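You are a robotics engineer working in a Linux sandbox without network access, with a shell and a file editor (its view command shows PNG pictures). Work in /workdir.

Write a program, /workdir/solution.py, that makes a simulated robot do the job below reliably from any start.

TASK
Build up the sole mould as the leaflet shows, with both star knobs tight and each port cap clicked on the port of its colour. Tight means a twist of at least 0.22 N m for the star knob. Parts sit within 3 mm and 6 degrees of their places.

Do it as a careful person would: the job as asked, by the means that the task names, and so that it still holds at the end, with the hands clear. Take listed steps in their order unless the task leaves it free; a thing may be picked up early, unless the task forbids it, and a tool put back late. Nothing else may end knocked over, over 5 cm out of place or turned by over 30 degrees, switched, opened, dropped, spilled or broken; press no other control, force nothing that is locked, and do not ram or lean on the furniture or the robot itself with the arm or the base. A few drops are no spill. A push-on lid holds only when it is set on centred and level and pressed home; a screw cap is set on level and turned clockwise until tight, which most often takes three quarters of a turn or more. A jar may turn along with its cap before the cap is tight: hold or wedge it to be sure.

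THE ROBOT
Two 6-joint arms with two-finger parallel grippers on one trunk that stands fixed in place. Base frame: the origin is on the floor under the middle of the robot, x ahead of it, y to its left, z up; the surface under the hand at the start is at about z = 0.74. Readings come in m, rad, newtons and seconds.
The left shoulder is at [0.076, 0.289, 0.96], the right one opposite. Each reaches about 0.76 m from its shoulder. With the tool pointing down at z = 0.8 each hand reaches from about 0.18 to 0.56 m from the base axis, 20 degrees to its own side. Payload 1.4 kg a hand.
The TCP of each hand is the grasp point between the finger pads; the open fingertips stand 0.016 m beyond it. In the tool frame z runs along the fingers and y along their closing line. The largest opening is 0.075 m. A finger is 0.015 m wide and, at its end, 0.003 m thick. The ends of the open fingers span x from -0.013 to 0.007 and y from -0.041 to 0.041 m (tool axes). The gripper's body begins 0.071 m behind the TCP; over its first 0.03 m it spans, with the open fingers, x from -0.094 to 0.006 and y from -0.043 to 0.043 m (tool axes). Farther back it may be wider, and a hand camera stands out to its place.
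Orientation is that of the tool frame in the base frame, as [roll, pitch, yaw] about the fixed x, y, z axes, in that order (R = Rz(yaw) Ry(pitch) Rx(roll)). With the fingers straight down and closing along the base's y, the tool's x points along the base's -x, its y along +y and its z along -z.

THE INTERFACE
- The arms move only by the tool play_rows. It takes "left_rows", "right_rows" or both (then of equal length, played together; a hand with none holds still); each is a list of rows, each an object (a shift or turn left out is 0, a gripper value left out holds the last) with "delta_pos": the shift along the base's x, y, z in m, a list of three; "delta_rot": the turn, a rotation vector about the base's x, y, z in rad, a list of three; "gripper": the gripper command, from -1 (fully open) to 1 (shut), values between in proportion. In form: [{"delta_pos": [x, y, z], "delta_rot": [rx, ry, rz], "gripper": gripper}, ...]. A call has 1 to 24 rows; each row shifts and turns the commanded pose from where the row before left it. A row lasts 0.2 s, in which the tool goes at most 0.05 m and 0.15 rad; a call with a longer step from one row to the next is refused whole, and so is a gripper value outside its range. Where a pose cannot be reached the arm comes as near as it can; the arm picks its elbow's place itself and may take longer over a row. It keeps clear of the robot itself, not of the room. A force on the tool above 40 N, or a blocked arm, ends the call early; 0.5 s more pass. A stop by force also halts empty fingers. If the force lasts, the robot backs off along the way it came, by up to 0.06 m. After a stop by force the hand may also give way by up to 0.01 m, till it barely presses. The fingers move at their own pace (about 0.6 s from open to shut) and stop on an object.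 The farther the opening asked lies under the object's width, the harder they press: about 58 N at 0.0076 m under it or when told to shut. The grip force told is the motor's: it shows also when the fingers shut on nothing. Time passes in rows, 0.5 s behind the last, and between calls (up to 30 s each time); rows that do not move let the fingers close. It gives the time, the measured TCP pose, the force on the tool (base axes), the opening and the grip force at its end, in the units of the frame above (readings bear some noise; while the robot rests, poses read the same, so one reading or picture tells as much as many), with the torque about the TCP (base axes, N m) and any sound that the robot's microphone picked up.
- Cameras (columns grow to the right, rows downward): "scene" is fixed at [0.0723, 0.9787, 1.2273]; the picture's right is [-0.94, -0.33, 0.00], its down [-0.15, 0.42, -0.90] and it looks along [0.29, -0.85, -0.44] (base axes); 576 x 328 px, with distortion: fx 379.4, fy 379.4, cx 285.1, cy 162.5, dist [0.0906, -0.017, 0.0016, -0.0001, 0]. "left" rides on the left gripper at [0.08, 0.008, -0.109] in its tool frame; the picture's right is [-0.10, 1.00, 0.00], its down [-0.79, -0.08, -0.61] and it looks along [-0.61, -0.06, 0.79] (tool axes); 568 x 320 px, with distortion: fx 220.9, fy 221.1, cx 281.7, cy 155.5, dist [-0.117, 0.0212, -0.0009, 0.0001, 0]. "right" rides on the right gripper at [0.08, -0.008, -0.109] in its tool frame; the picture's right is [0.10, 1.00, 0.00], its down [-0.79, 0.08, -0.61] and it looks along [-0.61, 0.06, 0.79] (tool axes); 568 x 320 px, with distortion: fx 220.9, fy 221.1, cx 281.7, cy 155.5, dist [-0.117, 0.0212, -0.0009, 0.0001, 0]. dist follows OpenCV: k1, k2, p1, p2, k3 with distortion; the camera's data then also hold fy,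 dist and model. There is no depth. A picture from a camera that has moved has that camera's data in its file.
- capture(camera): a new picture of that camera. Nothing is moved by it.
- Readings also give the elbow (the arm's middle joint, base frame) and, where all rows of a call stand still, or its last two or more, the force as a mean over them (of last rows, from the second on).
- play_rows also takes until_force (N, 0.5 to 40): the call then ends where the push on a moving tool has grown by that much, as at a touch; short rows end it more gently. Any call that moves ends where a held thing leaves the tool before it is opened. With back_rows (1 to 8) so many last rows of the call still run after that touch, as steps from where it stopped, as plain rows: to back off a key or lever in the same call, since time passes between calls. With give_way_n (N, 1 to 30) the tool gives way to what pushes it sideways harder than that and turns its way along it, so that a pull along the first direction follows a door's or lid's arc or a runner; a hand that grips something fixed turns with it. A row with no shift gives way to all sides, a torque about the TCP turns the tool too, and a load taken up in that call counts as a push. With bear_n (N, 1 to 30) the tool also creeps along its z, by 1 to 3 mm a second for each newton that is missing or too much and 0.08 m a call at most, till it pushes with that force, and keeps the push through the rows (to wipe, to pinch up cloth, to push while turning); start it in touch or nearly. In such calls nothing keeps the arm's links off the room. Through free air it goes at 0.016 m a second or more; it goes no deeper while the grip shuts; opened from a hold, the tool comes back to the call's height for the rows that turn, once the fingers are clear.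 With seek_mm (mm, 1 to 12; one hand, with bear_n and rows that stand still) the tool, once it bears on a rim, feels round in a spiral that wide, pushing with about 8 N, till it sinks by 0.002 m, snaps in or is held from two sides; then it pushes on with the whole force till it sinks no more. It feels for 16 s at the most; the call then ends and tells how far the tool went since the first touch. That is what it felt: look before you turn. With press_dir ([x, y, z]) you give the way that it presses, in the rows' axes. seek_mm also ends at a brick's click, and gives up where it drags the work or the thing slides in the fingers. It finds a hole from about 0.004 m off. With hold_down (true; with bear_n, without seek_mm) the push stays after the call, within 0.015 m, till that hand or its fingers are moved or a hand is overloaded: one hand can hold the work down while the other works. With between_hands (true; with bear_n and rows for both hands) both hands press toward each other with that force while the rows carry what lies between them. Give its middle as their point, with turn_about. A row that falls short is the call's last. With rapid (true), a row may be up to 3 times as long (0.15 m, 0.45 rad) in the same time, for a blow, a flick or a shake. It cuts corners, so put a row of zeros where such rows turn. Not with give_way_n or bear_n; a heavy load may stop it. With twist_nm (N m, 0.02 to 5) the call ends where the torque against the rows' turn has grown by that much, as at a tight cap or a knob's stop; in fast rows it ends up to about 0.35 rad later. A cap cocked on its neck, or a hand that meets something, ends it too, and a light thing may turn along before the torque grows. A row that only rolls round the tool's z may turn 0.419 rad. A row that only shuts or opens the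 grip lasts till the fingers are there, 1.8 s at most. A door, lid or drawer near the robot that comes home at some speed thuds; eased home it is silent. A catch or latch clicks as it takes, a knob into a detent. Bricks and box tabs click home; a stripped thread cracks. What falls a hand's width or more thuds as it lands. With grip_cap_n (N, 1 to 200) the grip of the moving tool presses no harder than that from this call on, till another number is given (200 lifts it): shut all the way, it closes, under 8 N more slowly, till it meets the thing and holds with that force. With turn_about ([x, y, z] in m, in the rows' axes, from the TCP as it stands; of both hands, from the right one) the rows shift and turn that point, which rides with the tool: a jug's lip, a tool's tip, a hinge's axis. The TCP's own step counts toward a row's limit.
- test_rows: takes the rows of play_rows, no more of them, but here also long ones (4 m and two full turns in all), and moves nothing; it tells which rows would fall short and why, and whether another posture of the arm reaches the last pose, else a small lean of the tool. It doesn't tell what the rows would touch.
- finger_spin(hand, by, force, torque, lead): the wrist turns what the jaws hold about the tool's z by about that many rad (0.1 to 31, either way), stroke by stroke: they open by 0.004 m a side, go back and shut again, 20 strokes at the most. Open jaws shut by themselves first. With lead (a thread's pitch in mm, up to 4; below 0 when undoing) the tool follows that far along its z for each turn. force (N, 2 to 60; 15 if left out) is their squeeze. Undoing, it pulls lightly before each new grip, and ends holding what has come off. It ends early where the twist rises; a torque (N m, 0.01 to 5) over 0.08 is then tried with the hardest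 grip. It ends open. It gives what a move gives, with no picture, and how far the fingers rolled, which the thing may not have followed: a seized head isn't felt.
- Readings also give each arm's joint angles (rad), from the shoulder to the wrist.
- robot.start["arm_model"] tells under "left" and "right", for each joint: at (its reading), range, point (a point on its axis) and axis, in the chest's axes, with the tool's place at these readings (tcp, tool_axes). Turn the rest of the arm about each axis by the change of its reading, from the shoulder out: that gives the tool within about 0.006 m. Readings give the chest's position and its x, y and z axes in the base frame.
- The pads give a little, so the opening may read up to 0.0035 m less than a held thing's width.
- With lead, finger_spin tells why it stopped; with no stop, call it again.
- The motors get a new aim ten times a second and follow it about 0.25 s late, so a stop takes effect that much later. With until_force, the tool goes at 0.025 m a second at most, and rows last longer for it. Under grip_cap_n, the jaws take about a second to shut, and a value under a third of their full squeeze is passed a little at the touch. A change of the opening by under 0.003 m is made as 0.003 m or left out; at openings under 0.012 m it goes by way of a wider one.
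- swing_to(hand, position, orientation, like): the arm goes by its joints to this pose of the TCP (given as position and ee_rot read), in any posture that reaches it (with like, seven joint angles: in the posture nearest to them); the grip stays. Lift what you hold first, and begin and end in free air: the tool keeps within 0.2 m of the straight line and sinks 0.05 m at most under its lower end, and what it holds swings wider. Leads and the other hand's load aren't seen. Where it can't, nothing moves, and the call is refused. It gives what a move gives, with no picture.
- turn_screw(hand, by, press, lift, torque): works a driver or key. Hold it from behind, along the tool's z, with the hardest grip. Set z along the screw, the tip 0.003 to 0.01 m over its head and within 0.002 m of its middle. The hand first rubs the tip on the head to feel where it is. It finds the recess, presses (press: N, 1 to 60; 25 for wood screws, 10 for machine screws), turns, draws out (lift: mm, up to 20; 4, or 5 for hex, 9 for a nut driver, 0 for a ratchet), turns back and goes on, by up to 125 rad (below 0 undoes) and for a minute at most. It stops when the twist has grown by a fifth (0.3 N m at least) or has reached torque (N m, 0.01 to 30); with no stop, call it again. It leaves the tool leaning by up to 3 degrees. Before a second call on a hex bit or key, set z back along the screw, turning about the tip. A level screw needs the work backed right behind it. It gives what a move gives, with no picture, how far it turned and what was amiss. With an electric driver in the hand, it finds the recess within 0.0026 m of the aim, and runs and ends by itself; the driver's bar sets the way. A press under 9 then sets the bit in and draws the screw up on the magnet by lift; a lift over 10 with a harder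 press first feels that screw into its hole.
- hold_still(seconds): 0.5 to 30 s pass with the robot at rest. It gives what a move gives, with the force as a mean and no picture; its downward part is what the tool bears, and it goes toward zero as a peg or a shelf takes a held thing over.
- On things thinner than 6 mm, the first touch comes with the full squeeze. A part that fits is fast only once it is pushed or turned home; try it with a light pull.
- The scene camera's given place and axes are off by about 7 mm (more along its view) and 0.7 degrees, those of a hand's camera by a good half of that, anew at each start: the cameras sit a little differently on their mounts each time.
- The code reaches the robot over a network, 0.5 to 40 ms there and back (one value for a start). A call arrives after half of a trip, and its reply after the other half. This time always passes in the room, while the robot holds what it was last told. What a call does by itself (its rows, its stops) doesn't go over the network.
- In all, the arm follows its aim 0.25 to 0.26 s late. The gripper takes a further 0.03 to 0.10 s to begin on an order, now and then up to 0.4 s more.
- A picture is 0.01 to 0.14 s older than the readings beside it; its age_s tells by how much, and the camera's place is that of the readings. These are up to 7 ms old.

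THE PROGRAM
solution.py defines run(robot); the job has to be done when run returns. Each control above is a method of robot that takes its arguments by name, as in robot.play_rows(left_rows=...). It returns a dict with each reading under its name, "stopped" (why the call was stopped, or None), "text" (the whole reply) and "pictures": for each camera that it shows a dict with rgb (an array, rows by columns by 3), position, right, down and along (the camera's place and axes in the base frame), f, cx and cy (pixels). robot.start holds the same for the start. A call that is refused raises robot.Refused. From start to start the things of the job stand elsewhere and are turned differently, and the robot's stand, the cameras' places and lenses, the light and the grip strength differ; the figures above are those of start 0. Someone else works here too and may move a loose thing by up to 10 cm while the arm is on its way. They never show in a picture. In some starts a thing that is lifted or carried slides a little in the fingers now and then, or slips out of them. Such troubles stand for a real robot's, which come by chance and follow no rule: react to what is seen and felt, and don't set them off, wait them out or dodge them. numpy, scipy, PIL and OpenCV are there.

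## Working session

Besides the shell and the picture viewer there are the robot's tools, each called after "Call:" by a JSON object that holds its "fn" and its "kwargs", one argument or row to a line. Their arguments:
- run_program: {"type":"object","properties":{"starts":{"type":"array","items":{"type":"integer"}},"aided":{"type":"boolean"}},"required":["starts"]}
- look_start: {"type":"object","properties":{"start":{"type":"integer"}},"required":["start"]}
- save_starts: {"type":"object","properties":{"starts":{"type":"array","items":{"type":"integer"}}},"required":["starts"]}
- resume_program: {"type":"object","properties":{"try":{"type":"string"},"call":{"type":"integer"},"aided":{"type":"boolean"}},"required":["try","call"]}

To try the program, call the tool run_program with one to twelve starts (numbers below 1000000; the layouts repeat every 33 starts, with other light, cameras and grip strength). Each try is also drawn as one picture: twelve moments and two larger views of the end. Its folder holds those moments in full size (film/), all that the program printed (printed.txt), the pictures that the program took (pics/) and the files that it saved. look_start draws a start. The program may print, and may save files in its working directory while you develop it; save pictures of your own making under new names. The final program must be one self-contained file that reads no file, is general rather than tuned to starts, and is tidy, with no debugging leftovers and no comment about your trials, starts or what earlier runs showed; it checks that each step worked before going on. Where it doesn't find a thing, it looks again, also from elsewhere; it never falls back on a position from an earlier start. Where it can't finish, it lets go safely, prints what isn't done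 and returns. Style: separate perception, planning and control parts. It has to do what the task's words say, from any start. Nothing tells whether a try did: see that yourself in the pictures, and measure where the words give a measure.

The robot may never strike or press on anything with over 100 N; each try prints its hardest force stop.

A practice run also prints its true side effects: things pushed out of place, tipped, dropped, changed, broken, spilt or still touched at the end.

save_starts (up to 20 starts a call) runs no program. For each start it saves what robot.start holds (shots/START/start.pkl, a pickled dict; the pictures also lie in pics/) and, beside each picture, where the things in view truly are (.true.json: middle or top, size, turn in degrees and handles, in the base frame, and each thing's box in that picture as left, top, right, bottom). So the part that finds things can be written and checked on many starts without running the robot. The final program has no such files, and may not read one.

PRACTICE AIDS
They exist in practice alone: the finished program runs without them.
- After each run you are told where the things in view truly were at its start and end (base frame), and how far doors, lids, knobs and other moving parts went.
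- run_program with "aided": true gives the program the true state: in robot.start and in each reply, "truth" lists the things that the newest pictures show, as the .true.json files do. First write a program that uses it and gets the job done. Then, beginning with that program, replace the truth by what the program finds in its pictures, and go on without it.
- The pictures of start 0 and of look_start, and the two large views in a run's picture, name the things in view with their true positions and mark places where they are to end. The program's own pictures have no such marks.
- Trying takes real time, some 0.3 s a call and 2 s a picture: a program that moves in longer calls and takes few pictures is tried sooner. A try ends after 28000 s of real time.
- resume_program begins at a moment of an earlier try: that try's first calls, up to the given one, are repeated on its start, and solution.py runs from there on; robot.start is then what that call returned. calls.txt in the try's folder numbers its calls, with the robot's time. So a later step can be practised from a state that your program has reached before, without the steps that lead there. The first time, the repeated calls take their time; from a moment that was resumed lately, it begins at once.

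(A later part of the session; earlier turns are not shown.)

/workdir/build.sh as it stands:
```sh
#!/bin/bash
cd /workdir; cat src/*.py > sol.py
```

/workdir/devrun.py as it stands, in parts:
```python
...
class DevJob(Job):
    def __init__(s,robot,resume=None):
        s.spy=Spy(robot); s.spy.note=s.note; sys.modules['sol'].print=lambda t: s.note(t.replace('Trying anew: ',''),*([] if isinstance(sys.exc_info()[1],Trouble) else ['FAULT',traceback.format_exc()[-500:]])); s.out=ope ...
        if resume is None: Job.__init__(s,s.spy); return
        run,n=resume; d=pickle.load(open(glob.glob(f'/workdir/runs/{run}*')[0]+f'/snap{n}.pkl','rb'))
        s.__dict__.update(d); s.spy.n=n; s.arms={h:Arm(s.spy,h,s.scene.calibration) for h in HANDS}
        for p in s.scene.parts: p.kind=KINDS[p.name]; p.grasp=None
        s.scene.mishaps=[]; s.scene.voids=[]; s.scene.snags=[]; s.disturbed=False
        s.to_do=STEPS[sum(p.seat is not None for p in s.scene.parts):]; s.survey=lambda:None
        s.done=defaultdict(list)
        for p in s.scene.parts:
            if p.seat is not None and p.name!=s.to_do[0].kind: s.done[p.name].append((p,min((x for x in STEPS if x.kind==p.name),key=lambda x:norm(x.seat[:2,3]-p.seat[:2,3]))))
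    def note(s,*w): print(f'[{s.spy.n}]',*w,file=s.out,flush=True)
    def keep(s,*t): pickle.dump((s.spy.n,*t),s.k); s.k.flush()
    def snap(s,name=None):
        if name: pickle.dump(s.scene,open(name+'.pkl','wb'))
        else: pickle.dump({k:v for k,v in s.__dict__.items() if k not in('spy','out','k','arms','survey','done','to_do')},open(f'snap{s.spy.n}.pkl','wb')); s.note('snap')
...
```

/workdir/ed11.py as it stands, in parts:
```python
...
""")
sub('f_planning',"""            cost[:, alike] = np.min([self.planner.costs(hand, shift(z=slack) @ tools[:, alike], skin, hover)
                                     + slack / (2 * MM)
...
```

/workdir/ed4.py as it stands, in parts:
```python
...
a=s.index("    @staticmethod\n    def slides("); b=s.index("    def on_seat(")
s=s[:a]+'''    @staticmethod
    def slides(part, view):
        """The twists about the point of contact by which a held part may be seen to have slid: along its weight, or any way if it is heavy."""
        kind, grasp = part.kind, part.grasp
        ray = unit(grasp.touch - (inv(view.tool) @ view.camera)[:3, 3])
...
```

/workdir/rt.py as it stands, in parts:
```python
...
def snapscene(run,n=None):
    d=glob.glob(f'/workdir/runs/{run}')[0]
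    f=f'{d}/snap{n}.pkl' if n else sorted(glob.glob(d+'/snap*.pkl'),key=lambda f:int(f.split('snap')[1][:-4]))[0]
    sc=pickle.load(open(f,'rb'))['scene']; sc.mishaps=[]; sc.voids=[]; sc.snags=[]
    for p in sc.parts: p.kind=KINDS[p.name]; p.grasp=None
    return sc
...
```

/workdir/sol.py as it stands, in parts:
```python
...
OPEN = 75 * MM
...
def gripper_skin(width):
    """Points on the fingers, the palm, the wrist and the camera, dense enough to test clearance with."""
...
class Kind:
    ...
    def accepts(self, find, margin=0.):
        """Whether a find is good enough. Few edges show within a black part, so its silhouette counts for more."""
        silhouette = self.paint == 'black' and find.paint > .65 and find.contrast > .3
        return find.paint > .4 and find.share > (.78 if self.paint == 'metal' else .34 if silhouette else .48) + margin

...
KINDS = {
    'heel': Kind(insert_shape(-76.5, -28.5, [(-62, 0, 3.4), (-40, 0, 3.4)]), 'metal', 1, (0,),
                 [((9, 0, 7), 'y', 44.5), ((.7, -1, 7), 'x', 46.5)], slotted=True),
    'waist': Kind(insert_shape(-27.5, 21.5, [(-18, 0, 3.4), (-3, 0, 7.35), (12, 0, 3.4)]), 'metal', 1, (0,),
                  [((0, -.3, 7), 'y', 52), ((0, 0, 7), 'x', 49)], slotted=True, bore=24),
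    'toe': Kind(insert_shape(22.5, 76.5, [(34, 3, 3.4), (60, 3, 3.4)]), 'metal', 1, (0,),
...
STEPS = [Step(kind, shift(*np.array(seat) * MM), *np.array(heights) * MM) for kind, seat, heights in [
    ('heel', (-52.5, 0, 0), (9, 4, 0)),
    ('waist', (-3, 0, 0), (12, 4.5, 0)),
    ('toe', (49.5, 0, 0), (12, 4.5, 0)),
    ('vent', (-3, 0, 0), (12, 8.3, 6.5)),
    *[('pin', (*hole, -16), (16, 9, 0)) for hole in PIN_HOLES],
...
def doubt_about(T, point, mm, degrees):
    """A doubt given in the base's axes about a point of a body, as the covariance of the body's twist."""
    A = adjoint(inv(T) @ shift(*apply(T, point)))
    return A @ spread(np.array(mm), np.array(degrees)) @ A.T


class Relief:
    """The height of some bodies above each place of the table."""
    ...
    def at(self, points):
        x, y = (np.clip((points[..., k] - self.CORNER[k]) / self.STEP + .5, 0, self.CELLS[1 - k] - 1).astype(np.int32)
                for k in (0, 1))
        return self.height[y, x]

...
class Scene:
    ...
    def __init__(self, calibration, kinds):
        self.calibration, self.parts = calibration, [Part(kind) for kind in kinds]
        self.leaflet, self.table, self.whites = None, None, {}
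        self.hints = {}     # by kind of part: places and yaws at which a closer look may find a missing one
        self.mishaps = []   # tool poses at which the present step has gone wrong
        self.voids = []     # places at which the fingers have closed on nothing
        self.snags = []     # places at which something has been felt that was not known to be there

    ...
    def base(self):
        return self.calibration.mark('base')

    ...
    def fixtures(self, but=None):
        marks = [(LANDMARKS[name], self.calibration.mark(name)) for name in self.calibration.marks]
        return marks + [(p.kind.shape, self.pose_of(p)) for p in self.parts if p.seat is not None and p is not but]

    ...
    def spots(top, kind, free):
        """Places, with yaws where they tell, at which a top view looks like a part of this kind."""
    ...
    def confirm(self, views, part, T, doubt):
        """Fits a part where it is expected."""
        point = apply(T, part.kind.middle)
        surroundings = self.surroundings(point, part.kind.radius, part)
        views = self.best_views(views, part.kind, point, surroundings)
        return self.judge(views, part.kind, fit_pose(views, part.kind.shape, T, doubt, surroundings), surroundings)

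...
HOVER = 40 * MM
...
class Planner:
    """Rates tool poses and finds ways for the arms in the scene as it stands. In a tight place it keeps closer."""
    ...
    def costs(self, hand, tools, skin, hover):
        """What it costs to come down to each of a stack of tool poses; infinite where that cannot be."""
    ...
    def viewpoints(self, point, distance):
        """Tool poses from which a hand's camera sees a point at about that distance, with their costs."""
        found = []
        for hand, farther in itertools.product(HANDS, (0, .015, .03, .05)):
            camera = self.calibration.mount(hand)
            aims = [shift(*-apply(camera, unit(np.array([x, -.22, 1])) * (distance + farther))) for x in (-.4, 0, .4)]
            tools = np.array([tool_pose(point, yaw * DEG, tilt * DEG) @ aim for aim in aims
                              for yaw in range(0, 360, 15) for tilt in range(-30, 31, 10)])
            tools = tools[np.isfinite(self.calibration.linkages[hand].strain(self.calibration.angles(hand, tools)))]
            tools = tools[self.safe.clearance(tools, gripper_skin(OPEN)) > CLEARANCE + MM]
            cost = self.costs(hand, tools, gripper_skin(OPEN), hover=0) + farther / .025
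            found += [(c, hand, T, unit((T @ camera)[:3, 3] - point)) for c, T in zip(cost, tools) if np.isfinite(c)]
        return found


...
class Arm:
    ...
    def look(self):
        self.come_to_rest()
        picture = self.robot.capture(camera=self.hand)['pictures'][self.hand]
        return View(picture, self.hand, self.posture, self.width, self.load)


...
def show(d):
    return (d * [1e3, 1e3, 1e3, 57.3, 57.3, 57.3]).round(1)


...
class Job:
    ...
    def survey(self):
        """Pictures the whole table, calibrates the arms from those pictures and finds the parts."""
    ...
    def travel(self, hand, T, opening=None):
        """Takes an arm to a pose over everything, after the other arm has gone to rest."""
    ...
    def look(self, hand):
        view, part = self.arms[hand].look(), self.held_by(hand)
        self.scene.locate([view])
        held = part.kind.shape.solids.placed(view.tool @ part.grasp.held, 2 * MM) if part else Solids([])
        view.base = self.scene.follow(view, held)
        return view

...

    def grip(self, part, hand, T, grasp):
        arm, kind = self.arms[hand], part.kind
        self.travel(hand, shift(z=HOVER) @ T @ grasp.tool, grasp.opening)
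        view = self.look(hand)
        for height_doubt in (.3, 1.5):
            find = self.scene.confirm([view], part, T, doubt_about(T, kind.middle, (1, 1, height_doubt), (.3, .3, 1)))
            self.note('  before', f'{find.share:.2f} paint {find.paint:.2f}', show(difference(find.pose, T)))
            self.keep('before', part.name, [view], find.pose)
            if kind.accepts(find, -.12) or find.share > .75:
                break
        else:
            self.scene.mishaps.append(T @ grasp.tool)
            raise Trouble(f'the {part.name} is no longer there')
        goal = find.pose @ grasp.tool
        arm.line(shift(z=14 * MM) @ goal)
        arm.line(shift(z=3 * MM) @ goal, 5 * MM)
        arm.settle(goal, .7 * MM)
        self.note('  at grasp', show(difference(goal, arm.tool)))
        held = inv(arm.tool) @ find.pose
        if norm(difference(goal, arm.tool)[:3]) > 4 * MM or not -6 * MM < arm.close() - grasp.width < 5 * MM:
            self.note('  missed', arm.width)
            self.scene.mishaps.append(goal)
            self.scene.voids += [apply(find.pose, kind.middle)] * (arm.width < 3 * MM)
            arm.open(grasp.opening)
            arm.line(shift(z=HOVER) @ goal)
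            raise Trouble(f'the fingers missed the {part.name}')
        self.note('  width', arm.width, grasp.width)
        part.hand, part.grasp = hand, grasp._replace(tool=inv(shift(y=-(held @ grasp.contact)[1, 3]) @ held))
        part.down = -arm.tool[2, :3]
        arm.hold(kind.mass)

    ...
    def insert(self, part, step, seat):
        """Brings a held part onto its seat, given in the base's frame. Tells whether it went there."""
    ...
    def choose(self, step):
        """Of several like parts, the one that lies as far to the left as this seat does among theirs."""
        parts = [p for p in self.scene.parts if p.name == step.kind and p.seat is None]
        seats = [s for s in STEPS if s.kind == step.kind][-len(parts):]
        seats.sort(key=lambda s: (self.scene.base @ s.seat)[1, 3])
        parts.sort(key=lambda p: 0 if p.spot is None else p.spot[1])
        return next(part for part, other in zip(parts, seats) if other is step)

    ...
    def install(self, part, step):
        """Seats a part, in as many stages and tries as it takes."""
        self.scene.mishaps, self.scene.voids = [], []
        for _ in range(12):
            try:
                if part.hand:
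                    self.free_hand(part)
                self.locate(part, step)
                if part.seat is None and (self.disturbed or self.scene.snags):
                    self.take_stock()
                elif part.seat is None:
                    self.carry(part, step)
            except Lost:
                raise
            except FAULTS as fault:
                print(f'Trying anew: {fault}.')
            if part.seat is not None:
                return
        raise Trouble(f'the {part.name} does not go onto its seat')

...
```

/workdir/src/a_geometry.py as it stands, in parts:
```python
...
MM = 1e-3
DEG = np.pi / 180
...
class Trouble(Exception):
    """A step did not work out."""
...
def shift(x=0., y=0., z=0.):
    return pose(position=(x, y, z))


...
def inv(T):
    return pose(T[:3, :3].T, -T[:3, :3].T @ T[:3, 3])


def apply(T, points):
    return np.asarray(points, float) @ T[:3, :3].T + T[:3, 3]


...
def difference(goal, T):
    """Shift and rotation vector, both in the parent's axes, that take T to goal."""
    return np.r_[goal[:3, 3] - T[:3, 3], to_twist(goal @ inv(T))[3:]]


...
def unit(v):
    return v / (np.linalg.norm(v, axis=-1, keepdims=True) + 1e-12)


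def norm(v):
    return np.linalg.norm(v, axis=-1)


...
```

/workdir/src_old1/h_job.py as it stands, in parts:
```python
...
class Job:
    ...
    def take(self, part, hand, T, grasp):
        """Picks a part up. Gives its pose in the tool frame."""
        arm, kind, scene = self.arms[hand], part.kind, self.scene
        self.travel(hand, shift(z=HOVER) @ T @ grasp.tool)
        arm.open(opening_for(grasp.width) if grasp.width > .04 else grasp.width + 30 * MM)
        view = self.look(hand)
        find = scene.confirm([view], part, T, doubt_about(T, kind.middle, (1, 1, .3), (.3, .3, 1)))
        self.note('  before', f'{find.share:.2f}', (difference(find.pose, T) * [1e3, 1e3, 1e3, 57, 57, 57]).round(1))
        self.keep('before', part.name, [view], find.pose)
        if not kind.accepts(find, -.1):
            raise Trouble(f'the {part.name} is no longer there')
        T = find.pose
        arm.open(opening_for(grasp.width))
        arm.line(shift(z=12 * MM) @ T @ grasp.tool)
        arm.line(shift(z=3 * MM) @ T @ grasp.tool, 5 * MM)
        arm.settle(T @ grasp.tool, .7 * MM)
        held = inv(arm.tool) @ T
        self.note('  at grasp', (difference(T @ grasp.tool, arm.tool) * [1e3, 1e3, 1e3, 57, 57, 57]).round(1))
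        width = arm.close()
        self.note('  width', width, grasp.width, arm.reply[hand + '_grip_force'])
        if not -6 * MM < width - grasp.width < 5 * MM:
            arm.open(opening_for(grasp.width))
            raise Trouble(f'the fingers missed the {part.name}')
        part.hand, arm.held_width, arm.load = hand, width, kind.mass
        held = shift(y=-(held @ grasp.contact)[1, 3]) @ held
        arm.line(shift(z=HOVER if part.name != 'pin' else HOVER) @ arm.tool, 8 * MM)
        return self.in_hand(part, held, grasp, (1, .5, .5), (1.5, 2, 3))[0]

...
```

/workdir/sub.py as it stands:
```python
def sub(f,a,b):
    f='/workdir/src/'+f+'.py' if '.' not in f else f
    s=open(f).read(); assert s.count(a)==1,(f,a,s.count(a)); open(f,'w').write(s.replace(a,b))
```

View /workdir/v/a.png

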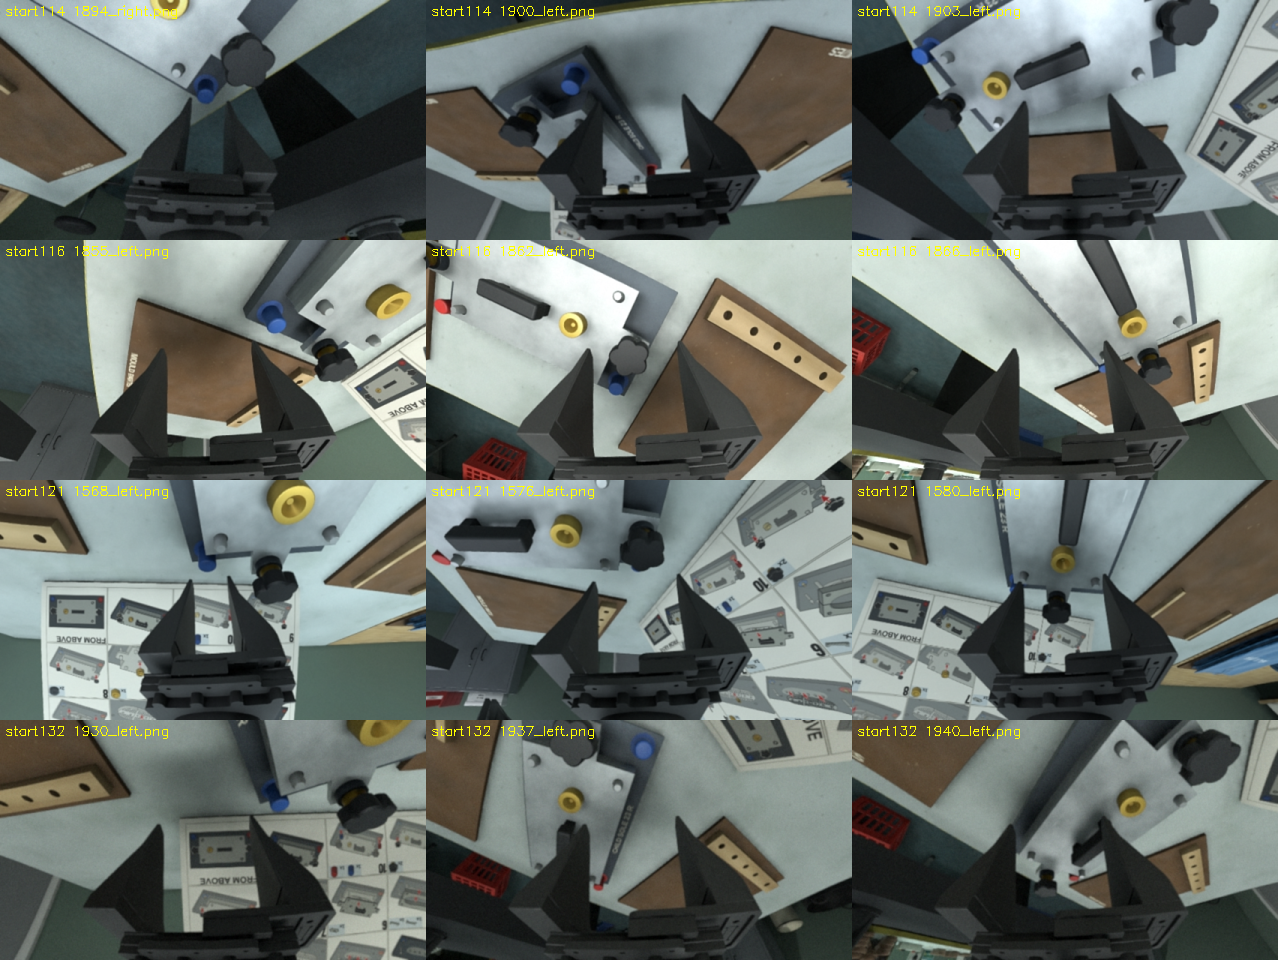

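```bash
cd /workdir && python - <<'E'
from sub import sub
sub('h_job',"""    def grip(self, part, hand, T, grasp):
        arm, kind = self.arms[hand], part.kind
        self.travel(hand, shift(z=HOVER) @ T @ grasp.tool, grasp.opening)
        view = self.look(hand)
        for height_doubt in (.3, 1.5):
            find = self.scene.confirm([view], part, T, doubt_about(T, kind.middle, (1, 1, height_doubt), (.3, .3, 1)))
            self.note('  before', f'{find.share:.2f} paint {find.paint:.2f}', show(difference(find.pose, T)))
            self.keep('before', part.name, [view], find.pose)
            if kind.accepts(find, -.12) or find.share > .75:
                break
        else:
            self.scene.mishaps.append(T @ grasp.tool)
            raise Trouble(f'the {part.name} is no longer there')
        goal = find.pose @ grasp.tool
""","""    def last_look(self, part, hand, T):
        \"\"\"The pose of a part as the hand sees it from right above.

        A part that is found again and again at one place, yet does not show from above, is taken to be hidden there.
        \"\"\"
        view, kind, scene = self.look(hand), part.kind, self.scene
        for height_doubt in (.3, 1.5):
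            find = scene.confirm([view], part, T, doubt_about(T, kind.middle, (1, 1, height_doubt), (.3, .3, 1)))
            self.note('  before', f'{find.share:.2f} paint {find.paint:.2f}', show(difference(find.pose, T)))
            self.keep('before', part.name, [view], find.pose)
            if kind.accepts(find, -.12) or find.share > .75:
                return find.pose
        if sum(norm(spot - part.spot) < 6 * MM for spot in scene.unseen) > 1:
            return T
        scene.unseen.append(part.spot)
        scene.mishaps.append(shift(z=-HOVER) @ view.tool)
        raise Trouble(f'the {part.name} is no longer there')

    def grip(self, part, hand, T, grasp):
        arm, kind = self.arms[hand], part.kind
        self.travel(hand, shift(z=HOVER) @ T @ grasp.tool, grasp.opening)
        T = self.last_look(part, hand, T)
        goal = T @ grasp.tool
""")
sub('h_job',"held = inv(arm.tool) @ find.pose","held = inv(arm.tool) @ T")
sub('h_job',"[apply(find.pose, kind.middle)] * (arm.width < 3 * MM)","[apply(T, kind.middle)] * (arm.width < 3 * MM)")
sub('h_job',"self.scene.mishaps, self.scene.voids = [], []","self.scene.mishaps, self.scene.voids, self.scene.unseen = [], [], []")
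sub('e_scene',"""        self.snags = []     # places""","""        self.unseen = []    # places at which a part did not show from right above
        self.snags = []     # places""")
sub('f_planning',"""        found = []
        for hand, farther""","""        found, fixtures = [], Relief(self.scene.fixtures())
        for hand, farther""")
sub('f_planning',"""            cost = self.costs(hand, tools, gripper_skin(OPEN), hover=0) + farther / .025
            found += [(c, hand, T, unit((T @ camera)[:3, 3] - point)) for c, T in zip(cost, tools) if np.isfinite(c)]
""","""            ways = unit((tools @ camera)[:, :3, 3] - point)
            sights = point + ways[:, None] * np.arange(15, 100, 5)[:, None] * MM
            hidden = (fixtures.at(sights) > sights[..., 2]).any(1)
            cost = self.costs(hand, tools, gripper_skin(OPEN), hover=0) + farther / .025 + 4 * hidden
            found += [(c, hand, T, way) for c, T, way in zip(cost, tools, ways) if np.isfinite(c)]
""")
E
sed -i 's/s.scene.snags=\[\]; s.disturbed/s.scene.snags=[]; s.scene.unseen=[]; s.disturbed/' devrun.py; sed -i 's/sc.snags=\[\]$/sc.snags=[]; sc.unseen=[]/' rt.py
./build.sh; grep -n -A4 "^def unit" src/a_geometry.py; cat > t8.py <<'E'
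from rt import *
sc=snapscene('057_start105',855)
def pick(point,n=3,occl=True):
    opts=Planner(sc).viewpoints(point,.175); ways=[]; fx=Relief(sc.fixtures()); out=[]
    def hid(w):
        s=point+w*np.arange(15,100,5)[:,None]*MM; return (fx.at(s)>s[:,2]).any()
    for _ in range(n):
        o=min(opts,key=lambda o:o[0]-(0 if occl else 4*hid(o[3]))+sum(3*max(0,1-norm(o[3]-w)) for w in ways)+(np.arccos(o[3][2])/DEG-38)**2/300)
        ways.append(o[3]); out.append(f"{o[1][0]} c{o[0]:.1f} az{np.arctan2(o[3][1],o[3][0])/DEG:.0f} el{np.arccos(o[3][2])/DEG:.0f}{' HID' if hid(o[3]) else ''}")
    return out
for p in [np.array([.551,.132,.744])]+[apply(sc.base@s.seat,KINDS[s.kind].middle) for s in STEPS[11:]]:
    print(p.round(3)*1e3,pick(p,occl=False),'\n      ',pick(p))
E
python t8.py
```

```text
103:def unit(v):
104-    return v / (np.linalg.norm(v, axis=-1, keepdims=True) + 1e-12)
105-
106-
107-def norm(v):
[551. 132. 744.] ['l c2.1 az165 el41', 'l c2.6 az-129 el40', 'l c2.6 az36 el15'] 
       ['l c2.1 az165 el41', 'l c2.6 az-129 el40', 'l c2.6 az36 el15']
[472. 197. 797.] ['l c0.0 az177 el33', 'l c0.0 az12 el33', 'l c4.4 az-95 el50 HID'] 
       ['l c0.0 az177 el33', 'l c0.0 az12 el33', 'l c0.1 az-109 el35']
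[615. 275. 798.] ['l c0.1 az-123 el33', 'l c0.3 az112 el33', 'l c0.7 az175 el50'] 
       ['l c0.1 az-123 el33', 'l c0.3 az112 el33', 'l c0.7 az175 el50']
[416. 167. 798.] ['l c0.0 az-3 el33', 'l c0.0 az162 el33', 'l c0.1 az-105 el41'] 
       ['l c0.0 az-3 el33', 'l c0.0 az162 el33', 'l c0.1 az-105 el41']
[614. 275. 814.] ['l c0.2 az-123 el33', 'l c0.5 az112 el33', 'l c0.7 az177 el55'] 
       ['l c0.2 az-123 el33', 'l c0.5 az112 el33', 'l c0.7 az177 el55']
[415. 166. 814.] ['l c0.0 az-3 el33', 'l c0.0 az162 el33', 'l c0.1 az-105 el41'] 
       ['l c0.0 az-3 el33', 'l c0.0 az162 el33', 'l c0.1 az-105 el41']
[592. 327. 774.] ['l c0.1 az-129 el40', 'l c0.6 az112 el33', 'l c0.3 az177 el48'] 
       ['l c0.1 az-129 el40', 'l c0.6 az112 el33', 'l c0.3 az177 el48']
[385. 213. 774.] ['l c0.1 az156 el40', 'l c0.1 az-129 el40', 'l c1.3 az56 el35'] 
       ['l c0.1 az156 el40', 'l c0.1 az-129 el40', 'l c1.3 az56 el35']
```

```bash
cd /workdir && cat > solution.py <<'E'
import sys; sys.path.insert(0,'/workdir')
from devrun import *
def run(robot):
    job=DevJob(robot); job.survey(); job.snap()
E
```

```text
(no output)
```

Call:
{"fn": "run_program", "kwargs": {
  "starts": [138,115],
  "aided": true
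}}

```text
start 138: the program ran to its end; ended at 79 s after 101 calls; force stops 0; side effects: none; picture: runs/064_start138/film.png
truly, at the start (base frame, m): mould base middle [0.521, 0.215, 0.775], turned -152.0 degrees; outer side ring middle [0.387, 0.482, 0.76], turned -74.0 degrees; inner side ring middle [0.482, 0.507, 0.76], turned -87.0 degrees; core plate middle [0.588, 0.513, 0.774], turned -87.0 degrees; heel insert middle [0.352, 0.009, 0.754], turned 67.0 degrees; waist insert middle [0.382, -0.11, 0.754], turned -125.0 degrees; toe insert middle [0.373, -0.2, 0.754], turned 166.0 degrees; vent plug middle [0.471, 0.038, 0.747], turned -41.0 degrees; guide pin middle [0.615, 0.0, 0.777], turned -90.0 degrees; guide pin middle [0.615, -0.042, 0.777], turned -90.0 degrees; guide pin middle [0.615, -0.084, 0.777], turned -90.0 degrees; guide pin middle [0.615, -0.126, 0.777], turned -90.0 degrees; sprue bush middle [0.574, -0.193, 0.76], turned 91.0 degrees; clamp collar middle [0.485, -0.048, 0.752], turned -90.0 degrees; clamp collar middle [0.466, -0.171, 0.752], turned -87.0 degrees; star knob middle [0.528, 0.003, 0.76], turned -125.0 degrees
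truly, at the end (base frame, m): mould base middle [0.521, 0.215, 0.775], turned -152.0 degrees; outer side ring middle [0.387, 0.482, 0.76], turned -74.0 degrees; inner side ring middle [0.482, 0.507, 0.76], turned -87.0 degrees; core plate middle [0.588, 0.513, 0.774], turned -87.0 degrees; heel insert middle [0.352, 0.009, 0.754], turned 67.0 degrees; waist insert middle [0.382, -0.11, 0.754], turned -125.0 degrees; toe insert middle [0.373, -0.2, 0.754], turned 166.0 degrees; guide pin middle [0.615, 0.0, 0.777], turned -90.0 degrees; guide pin middle [0.615, -0.042, 0.777], turned -90.0 degrees; guide pin middle [0.615, -0.084, 0.777], turned -90.0 degrees; guide pin middle [0.615, -0.126, 0.777], turned -90.0 degrees; sprue bush middle [0.574, -0.193, 0.76], turned 91.0 degrees; clamp collar middle [0.485, -0.048, 0.752], turned -90.0 degrees; clamp collar middle [0.466, -0.171, 0.752], turned -87.0 degrees; star knob middle [0.528, 0.003, 0.76], turned -125.0 degrees; star knob middle [0.425, -0.029, 0.76], turned 21.0 degrees

start 115: the program ran to its end; ended at 75 s after 94 calls; force stops 0; side effects: none; picture: runs/064_start115/film.png
truly, at the start (base frame, m): mould base middle [0.35, 0.12, 0.775], turned -10.0 degrees; outer side ring middle [0.228, 0.431, 0.76], turned 106.0 degrees; inner side ring middle [0.322, 0.398, 0.76], turned -89.0 degrees; core plate middle [0.429, 0.399, 0.774], turned -89.0 degrees; heel insert middle [0.193, -0.129, 0.754], turned 142.0 degrees; waist insert middle [0.25, -0.205, 0.754], turned -89.0 degrees; toe insert middle [0.251, -0.287, 0.754], turned -89.0 degrees; vent plug middle [0.322, -0.099, 0.755], turned -89.0 degrees; guide pin middle [0.452, -0.102, 0.777], turned -89.0 degrees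; guide pin middle [0.452, -0.144, 0.777], turned -89.0 degrees; guide pin middle [0.453, -0.186, 0.777], turned -89.0 degrees; guide pin middle [0.453, -0.228, 0.777], turned -89.0 degrees; sprue bush middle [0.526, -0.24, 0.751], turned -128.0 degrees; clamp collar middle [0.298, -0.14, 0.752], turned 11.0 degrees; clamp collar middle [0.332, -0.215, 0.752], turned -53.0 degrees; star knob middle [0.385, -0.113, 0.76], turned -89.0 degrees
truly, at the end (base frame, m): mould base middle [0.35, 0.12, 0.775], turned -10.0 degrees; outer side ring middle [0.228, 0.431, 0.76], turned 106.0 degrees; inner side ring middle [0.322, 0.398, 0.76], turned -89.0 degrees; core plate middle [0.429, 0.399, 0.774], turned -89.0 degrees; heel insert middle [0.193, -0.129, 0.754], turned 142.0 degrees; waist insert middle [0.25, -0.205, 0.754], turned -89.0 degrees; toe insert middle [0.251, -0.287, 0.754], turned -89.0 degrees; vent plug middle [0.322, -0.099, 0.755], turned -89.0 degrees; guide pin middle [0.452, -0.102, 0.777], turned -89.0 degrees; guide pin middle [0.452, -0.144, 0.777], turned -89.0 degrees; guide pin middle [0.453, -0.186, 0.777], turned -89.0 degrees; guide pin middle [0.453, -0.228, 0.777], turned -89.0 degrees; sprue bush middle [0.526, -0.24, 0.751], turned -128.0 degrees; clamp collar middle [0.298, -0.14, 0.752], turned 11.0 degrees; clamp collar middle [0.332, -0.215, 0.752], turned -53.0 degrees; star knob middle [0.385, -0.113, 0.76], turned -89.0 degrees
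```

```bash
cd /workdir && ls runs/064_start138/*.pkl runs/064_start115/*.pkl; cat > ex7.py <<'E'
from devrun import *
def main(robot,run,n,done,steps,spots={}):
    job=DevJob(robot,(run,n)); sc=job.scene
    for k in range(done): job.choose(STEPS[k]).seat=STEPS[k].seat
    job.to_do=STEPS[done:done+steps]
    for p in sc.parts:
        if p.seat is not None: job.done[p.name].append((p,min((x for x in STEPS if x.kind==p.name),key=lambda x:norm(x.seat[:2,3]-p.seat[:2,3]))))
    for name,spot in spots.items():
        p=max((p for p in sc.parts if p.name==name),key=lambda p:p.spot[1]); p.pose=None; p.spot=np.array(spot)
    for stage in (job.build,job.stand_clear):
        try: stage()
        except Exception as e: job.note(traceback.format_exc()[-900:]); print('STOP',repr(e)[:100])
E
cat > solution.py <<'E'
import sys; sys.path.insert(0,'/workdir')
from ex7 import *
def run(robot): main(robot,'064_start138',101,12,2,{'collar':(.57,.16,.77)})
E
python - <<'E'
import cv2,glob,numpy as np
d='runs/063_start115/pics/'
fs=sorted(glob.glob(d+'*.png'),key=lambda f:int(f.split('/')[-1].split('_')[0]))
red=[]
for f in fs[-130:]:
    im=cv2.imread(f).astype(float)[90:200,230:340]
    m=(im[...,2]>1.9*im[...,1])&(im[...,2]>60)
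    red.append(f"{f.split('/')[-1][:-4].replace('_left','l').replace('_right','r')}:{m.sum()}")
print(*red)
E
```

```text
runs/064_start115/kept.pkl
runs/064_start115/snap94.pkl
runs/064_start138/kept.pkl
runs/064_start138/snap101.pkl
625l:4 629l:0 633l:0 636l:0 644l:0 651l:0 654l:0 658l:0 661l:0 664l:0 667l:0 671l:0 681l:0 685l:0 689l:0 702l:0 709l:0 713l:0 716l:0 720l:2 724l:0 733l:0 737l:0 741l:0 754l:0 759l:0 764l:0 769r:0 774r:0 778r:0 785r:0 789r:0 792r:0 804r:0 808r:0 812r:0 816r:0 820r:0 829r:0 832r:141 835r:138 850r:182 855r:0 859r:352 862r:0 866r:270 876r:101 879r:0 893r:0 897r:0 902l:0 910l:0 913l:0 916l:0 932l:0 935l:0 937l:0 940l:0 945r:0 948r:0 951r:0 960r:0 963r:0 966r:0 985r:0 988r:0 994l:264 1004l:0 1007l:0 1010l:0 1030l:0 1132l:0 1235l:0 1246l:0 1257l:0 1269l:0 1272l:0 1276r:0 1280r:0 1286r:480 1289r:0 1292r:688 1300r:915 1304r:288 1317r:613 1320r:578 1323r:532 1332r:527 1336r:485 1339r:223 1366r:489 1374r:492 1387r:398 1390r:476 1393r:527 1402r:528 1405r:590 1409r:293 1436r:432 1444r:563 1457r:437 1460r:482 1464l:419 1473l:693 1477l:934 1480l:775 1507l:772 1526l:567 1530l:0 1534r:0 1537r:0 1540r:0 1550r:0 1554r:0 1568r:0 1571r:0 1576l:0 1581r:0 1589r:0 1593r:0 1606r:0 1610r:0 1615l:0 1625l:0 1628l:0 1631l:0 1649l:0 1654l:8 1656l:7 1659l:14
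```

Call:
{"fn": "resume_program", "kwargs": {
  "try": "runs/063_start138",
  "call": 1138
}}

```text
start 138: the program ran to its end; ended at 1653 s after 327 calls; force stops 0; side effects: none; picture: runs/065_start138/film.png
truly, at the start (base frame, m): mould base middle [0.521, 0.215, 0.775], turned -152.0 degrees; outer side ring middle [0.387, 0.482, 0.76], turned -74.0 degrees; inner side ring middle [0.482, 0.507, 0.76], turned -87.0 degrees; core plate middle [0.588, 0.513, 0.774], turned -87.0 degrees; heel insert middle [0.352, 0.009, 0.754], turned 67.0 degrees; waist insert middle [0.382, -0.11, 0.754], turned -125.0 degrees; toe insert middle [0.373, -0.2, 0.754], turned 166.0 degrees; vent plug middle [0.471, 0.038, 0.747], turned -41.0 degrees; guide pin middle [0.615, 0.0, 0.777], turned -90.0 degrees; guide pin middle [0.615, -0.042, 0.777], turned -90.0 degrees; guide pin middle [0.615, -0.084, 0.777], turned -90.0 degrees; guide pin middle [0.615, -0.126, 0.777], turned -90.0 degrees; sprue bush middle [0.574, -0.193, 0.76], turned 91.0 degrees; clamp collar middle [0.485, -0.048, 0.752], turned -90.0 degrees; clamp collar middle [0.466, -0.171, 0.752], turned -87.0 degrees; star knob middle [0.528, 0.003, 0.76], turned -125.0 degrees
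truly, at the end (base frame, m): mould base middle [0.521, 0.215, 0.775], turned -152.0 degrees; outer side ring middle [0.507, 0.239, 0.774], turned -152.0 degrees; inner side ring middle [0.534, 0.19, 0.774], turned -152.0 degrees; core plate middle [0.52, 0.215, 0.8], turned -152.0 degrees; guide pin middle [0.611, 0.215, 0.775], turned -95.0 degrees; guide pin middle [0.43, 0.214, 0.775], turned -28.0 degrees; guide pin middle [0.47, 0.14, 0.775], turned -96.0 degrees; sprue bush middle [0.476, 0.191, 0.797], turned 82.0 degrees; clamp collar middle [0.621, 0.268, 0.798], turned 51.0 degrees; clamp collar middle [0.421, 0.161, 0.798], turned 82.0 degrees; star knob middle [0.528, 0.002, 0.76], turned -126.0 degrees; star knob middle [0.424, -0.029, 0.76], turned 21.0 degrees; red port cap middle [0.665, -0.154, 0.749], turned -14.0 degrees; blue port cap middle [0.531, -0.207, 0.757], turned 172.0 degrees; mould plate board middle [0.508, 0.508, 0.75], turned -87.0 degrees
```

```bash
cd /workdir; grep -v "lower\|snap" runs/065_start138/log.txt | cut -c1-130 | head -60; python - <<'E'
import cv2,glob,numpy as np
d='runs/063_start115/pics/'
ims=[]
for n in (1336,1339,1366,1405,1409,1436,1477,1480,1507):
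    f=glob.glob(d+f'{n}_*.png')[0]; im=cv2.resize(cv2.imread(f)[60:220,180:400],None,fx=1.8,fy=1.8); cv2.putText(im,f.split('/')[-1],(5,20),0,.6,(0,255,255),2); ims.append(im)
cv2.imwrite('v/a.png',np.vstack([np.hstack(ims[i:i+3]) for i in (0,3,6)]))
E
```

```text
[101] STEP 12 collar t None
[124]   inspect collar ['0.95', '0.94'] paint 0.77 ends 0.0 lean 0 [-0.5  0.3  0.5]
[124] collar left tight False cost 13.4 tilt 15 touch [ 3.  0. 13.]
[127]   before 0.00 paint 0.00 [0. 0. 0. 0. 0. 0.]
[127]   before 0.00 paint 0.00 [0. 0. 0. 0. 0. 0.]
[127] the collar is no longer there.
[135]   inspect collar ['0.91', '0.91'] paint 0.79 ends 0.0 lean 0 [0.2 0.3 0.2]
[135] collar left tight False cost 15.9 tilt 15 touch [ 3.  0. 13.]
[139]   before 0.00 paint 0.00 [0. 0. 0. 0. 0. 0.]
[139]   before 0.00 paint 0.00 [0. 0. 0. 0. 0. 0.]
[139] the collar is no longer there.
[148]   inspect collar ['0.91', '0.91'] paint 0.78 ends 0.0 lean 1 [-0.1 -0.  -0.1]
[148] collar left tight False cost 18.4 tilt 15 touch [ 3.  0. 13.]
[152]   before 0.00 paint 0.00 [0. 0. 0. 0. 0. 0.]
[152]   before 0.00 paint 0.00 [0. 0. 0. 0. 0. 0.]
[157]   at grasp [-0.6 -0.4  0.9  0.2  0.3  0.1]
[158]   width 0.0225 0.024
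[162]   in hand 1  0.82 p0.00 e0.0 [ 0.4  0.1  0.1 -0.4  0.6  0.4] base None
[166]   in hand 1  0.79 p0.08 e0.0 [-0.1 -0.   0.1 -0.   0.5  0. ] base [-0.5 -0.9  0.6]
[187]   inspect collar ['0.73', '0.72'] paint 0.71 ends 0.0 lean 0 [-0.7 -0.5  0.1]
[187]   gone blue cap
[187] take stock
[292]   inspect collar ['0.90', '0.87'] paint 0.75 ends 0.0 lean 0 [0.  0.5 0. ]
[292] collar left tight False cost 7.2 tilt 22 touch [-2.  0. 13.]
[296]   before 0.70 paint 0.95 [ 0.4  0.1 -0.   0.  -0.   0. ]
[301]   at grasp [-0.3  0.4 -0.5  0.2  0.2 -0.2]
[302]   width 0.0213 0.024
[306]   in hand 1  0.87 p0.95 e0.0 [-0.2  0.1  0.  -0.1  1.  -0.1] base None
[311]   in hand 1  0.70 p0.95 e0.0 [ 0.  -0.2  0.1 -0.1 -0.1 -0.1] base [0.4 0.5 0. ]
[314]   in hand 1  0.67 p0.95 e0.0 [-0.   0.   0.1 -0.   0.  -0.1] base [ 0.1  0.2 -0.1]
[315]   over seat [ 0.2  0.2  2.3 -0.1  0.   0. ]
[325]   fitted True -1.1
[336]   on seat 2 0.75 paint 0.87 ends 0.0 height 0.6
[336] STEP 13 collar t 1538.8
[345]   inspect collar ['0.91', '0.93'] paint 0.76 ends 0.0 lean 0 [-0.2  1.2  0.4]
[345] collar right tight False cost 4.3 tilt 0 touch [ 0.  0. 13.]
[348]   before 0.89 paint 0.91 [-0.  -0.3 -0.   0.  -0.  -0. ]
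[353]   at grasp [-0.3  0.7  1.6 -0.1  0.1  0.1]
[354]   width 0.0224 0.024
[358]   in hand 1  0.73 p0.06 e0.0 [-1.1  0.1 -0.1 -0.   0.3  0. ] base [0.6 0.  0.5]
[361]   in hand 1  0.80 p0.00 e0.0 [-0.1  0.   0.   0.   0.1 -0. ] base [-0.9  0.6 -0.1]
[379]   inspect collar ['0.95', '0.95'] paint 0.78 ends 0.0 lean 0 [ 0.2 -0.4 -0.1]
[379] collar left tight False cost 0.7 tilt 0 touch [ 0.  0. 13.]
[384]   before 0.67 paint 0.76 [-0.1 -0.4 -0.  -0.   0.   0. ]
[387]   at grasp [ 0.  -0.1 -1.2  0.2  0.  -0.1]
[388]   width 0.0224 0.024
[391]   in hand 1  0.39 p0.14 e0.0 [-1.2  0.2 -0.2 -0.1 -0.4  0. ] base [-0.2 -0.3  0.3]
[396]   in hand 1  0.90 p0.37 e0.0 [-0.1  0.  -0.1 -0.   0.1 -0. ] base [ 0.4  0.2 -0. ]
[399]   in hand 1  0.93 p0.46 e0.0 [ 0.  -0.  -0.  -0.   0.1  0. ] base [ 0.3 -0.  -0.1]
[403]   over seat [-0.3  0.6  1.8  0.2  0.   0.1]
[411]   fitted True -0.4
[420]   on seat 2 0.82 paint 0.96 ends 0.0 height -0.1
[420] STEP 11 sprue t 1641.3
[426]   on seat 2 0.91 paint 0.98 ends 0.0 height -0.4
```

View /workdir/v/a.png

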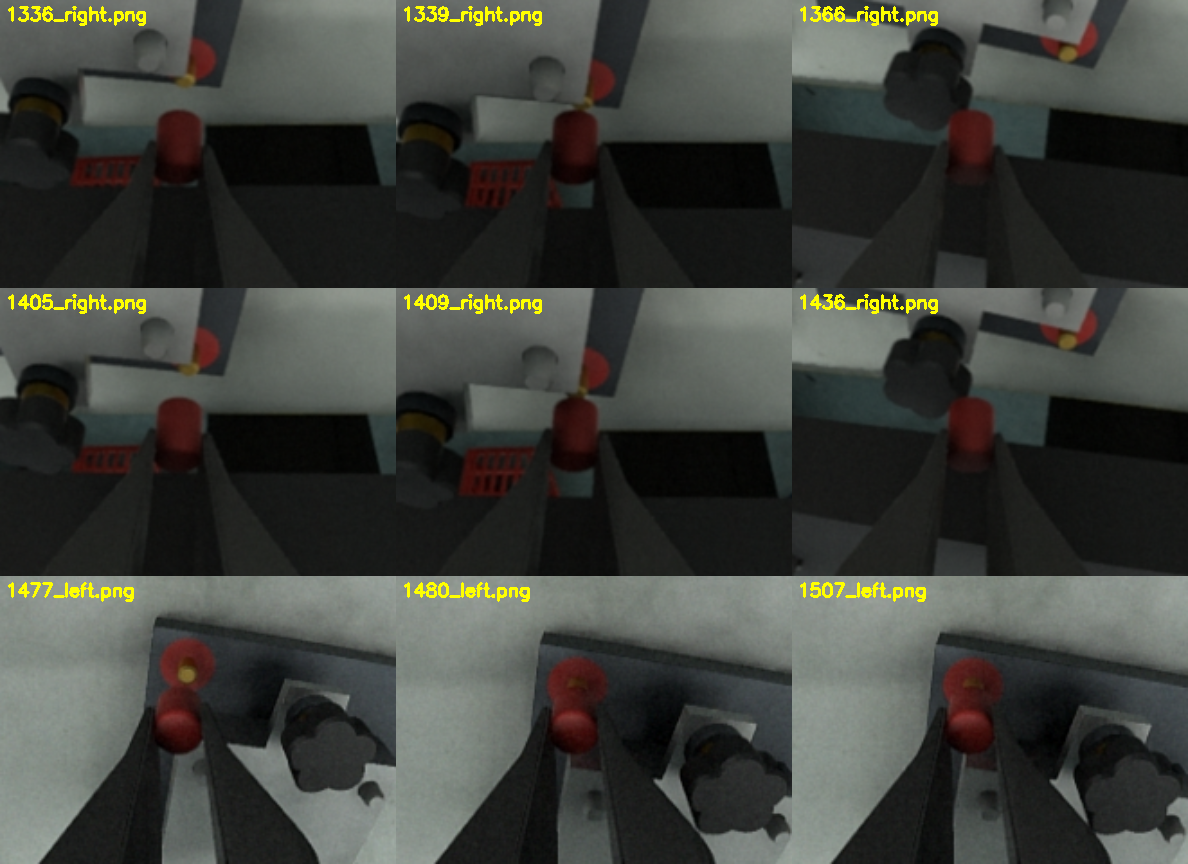

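```bash
cd /workdir && python release.py && cp final.py solution.py && cp -r src src_old12 && python -c "import solution" && diff final_063.py solution.py | head -90
```

```text
unused def run
2728 lines; >120: 0 >130: 0 max 120
1130a1131
>         self.unseen = []    # places at which a part did not show from right above
1740c1741
<         found = []
---
>         found, fixtures = [], Relief(self.scene.fixtures())
1748,1749c1749,1753
<             cost = self.costs(hand, tools, gripper_skin(OPEN), hover=0) + farther / .025
<             found += [(c, hand, T, unit((T @ camera)[:3, 3] - point)) for c, T in zip(cost, tools) if np.isfinite(c)]
---
>             ways = unit((tools @ camera)[:, :3, 3] - point)
>             sights = point + ways[:, None] * np.arange(15, 100, 5)[:, None] * MM
>             hidden = (fixtures.at(sights) > sights[..., 2]).any(1)
>             cost = self.costs(hand, tools, gripper_skin(OPEN), hover=0) + farther / .025 + 4 * hidden
>             found += [(c, hand, T, way) for c, T, way in zip(cost, tools, ways) if np.isfinite(c)]
2341a2346,2361
>     def last_look(self, part, hand, T):
>         """The pose of a part as the hand sees it from right above.
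> 
>         A part that is found again and again at one place, yet does not show from above, is taken to be hidden there.
>         """
>         view, kind, scene = self.look(hand), part.kind, self.scene
>         for height_doubt in (.3, 1.5):
>             find = scene.confirm([view], part, T, doubt_about(T, kind.middle, (1, 1, height_doubt), (.3, .3, 1)))
>             if kind.accepts(find, -.12) or find.share > .75:
>                 return find.pose
>         if sum(norm(spot - part.spot) < 6 * MM for spot in scene.unseen) > 1:
>             return T
>         scene.unseen.append(part.spot)
>         scene.mishaps.append(shift(z=-HOVER) @ view.tool)
>         raise Trouble(f'the {part.name} is no longer there')
> 
2345,2353c2365,2366
<         view = self.look(hand)
<         for height_doubt in (.3, 1.5):
<             find = self.scene.confirm([view], part, T, doubt_about(T, kind.middle, (1, 1, height_doubt), (.3, .3, 1)))
<             if kind.accepts(find, -.12) or find.share > .75:
<                 break
<         else:
<             self.scene.mishaps.append(T @ grasp.tool)
<             raise Trouble(f'the {part.name} is no longer there')
<         goal = find.pose @ grasp.tool
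---
>         T = self.last_look(part, hand, T)
>         goal = T @ grasp.tool
2357c2370
<         held = inv(arm.tool) @ find.pose
---
>         held = inv(arm.tool) @ T
2360c2373
<             self.scene.voids += [apply(find.pose, kind.middle)] * (arm.width < 3 * MM)
---
>             self.scene.voids += [apply(T, kind.middle)] * (arm.width < 3 * MM)
2607c2620
<         self.scene.mishaps, self.scene.voids = [], []
---
>         self.scene.mishaps, self.scene.voids, self.scene.unseen = [], [], []
```

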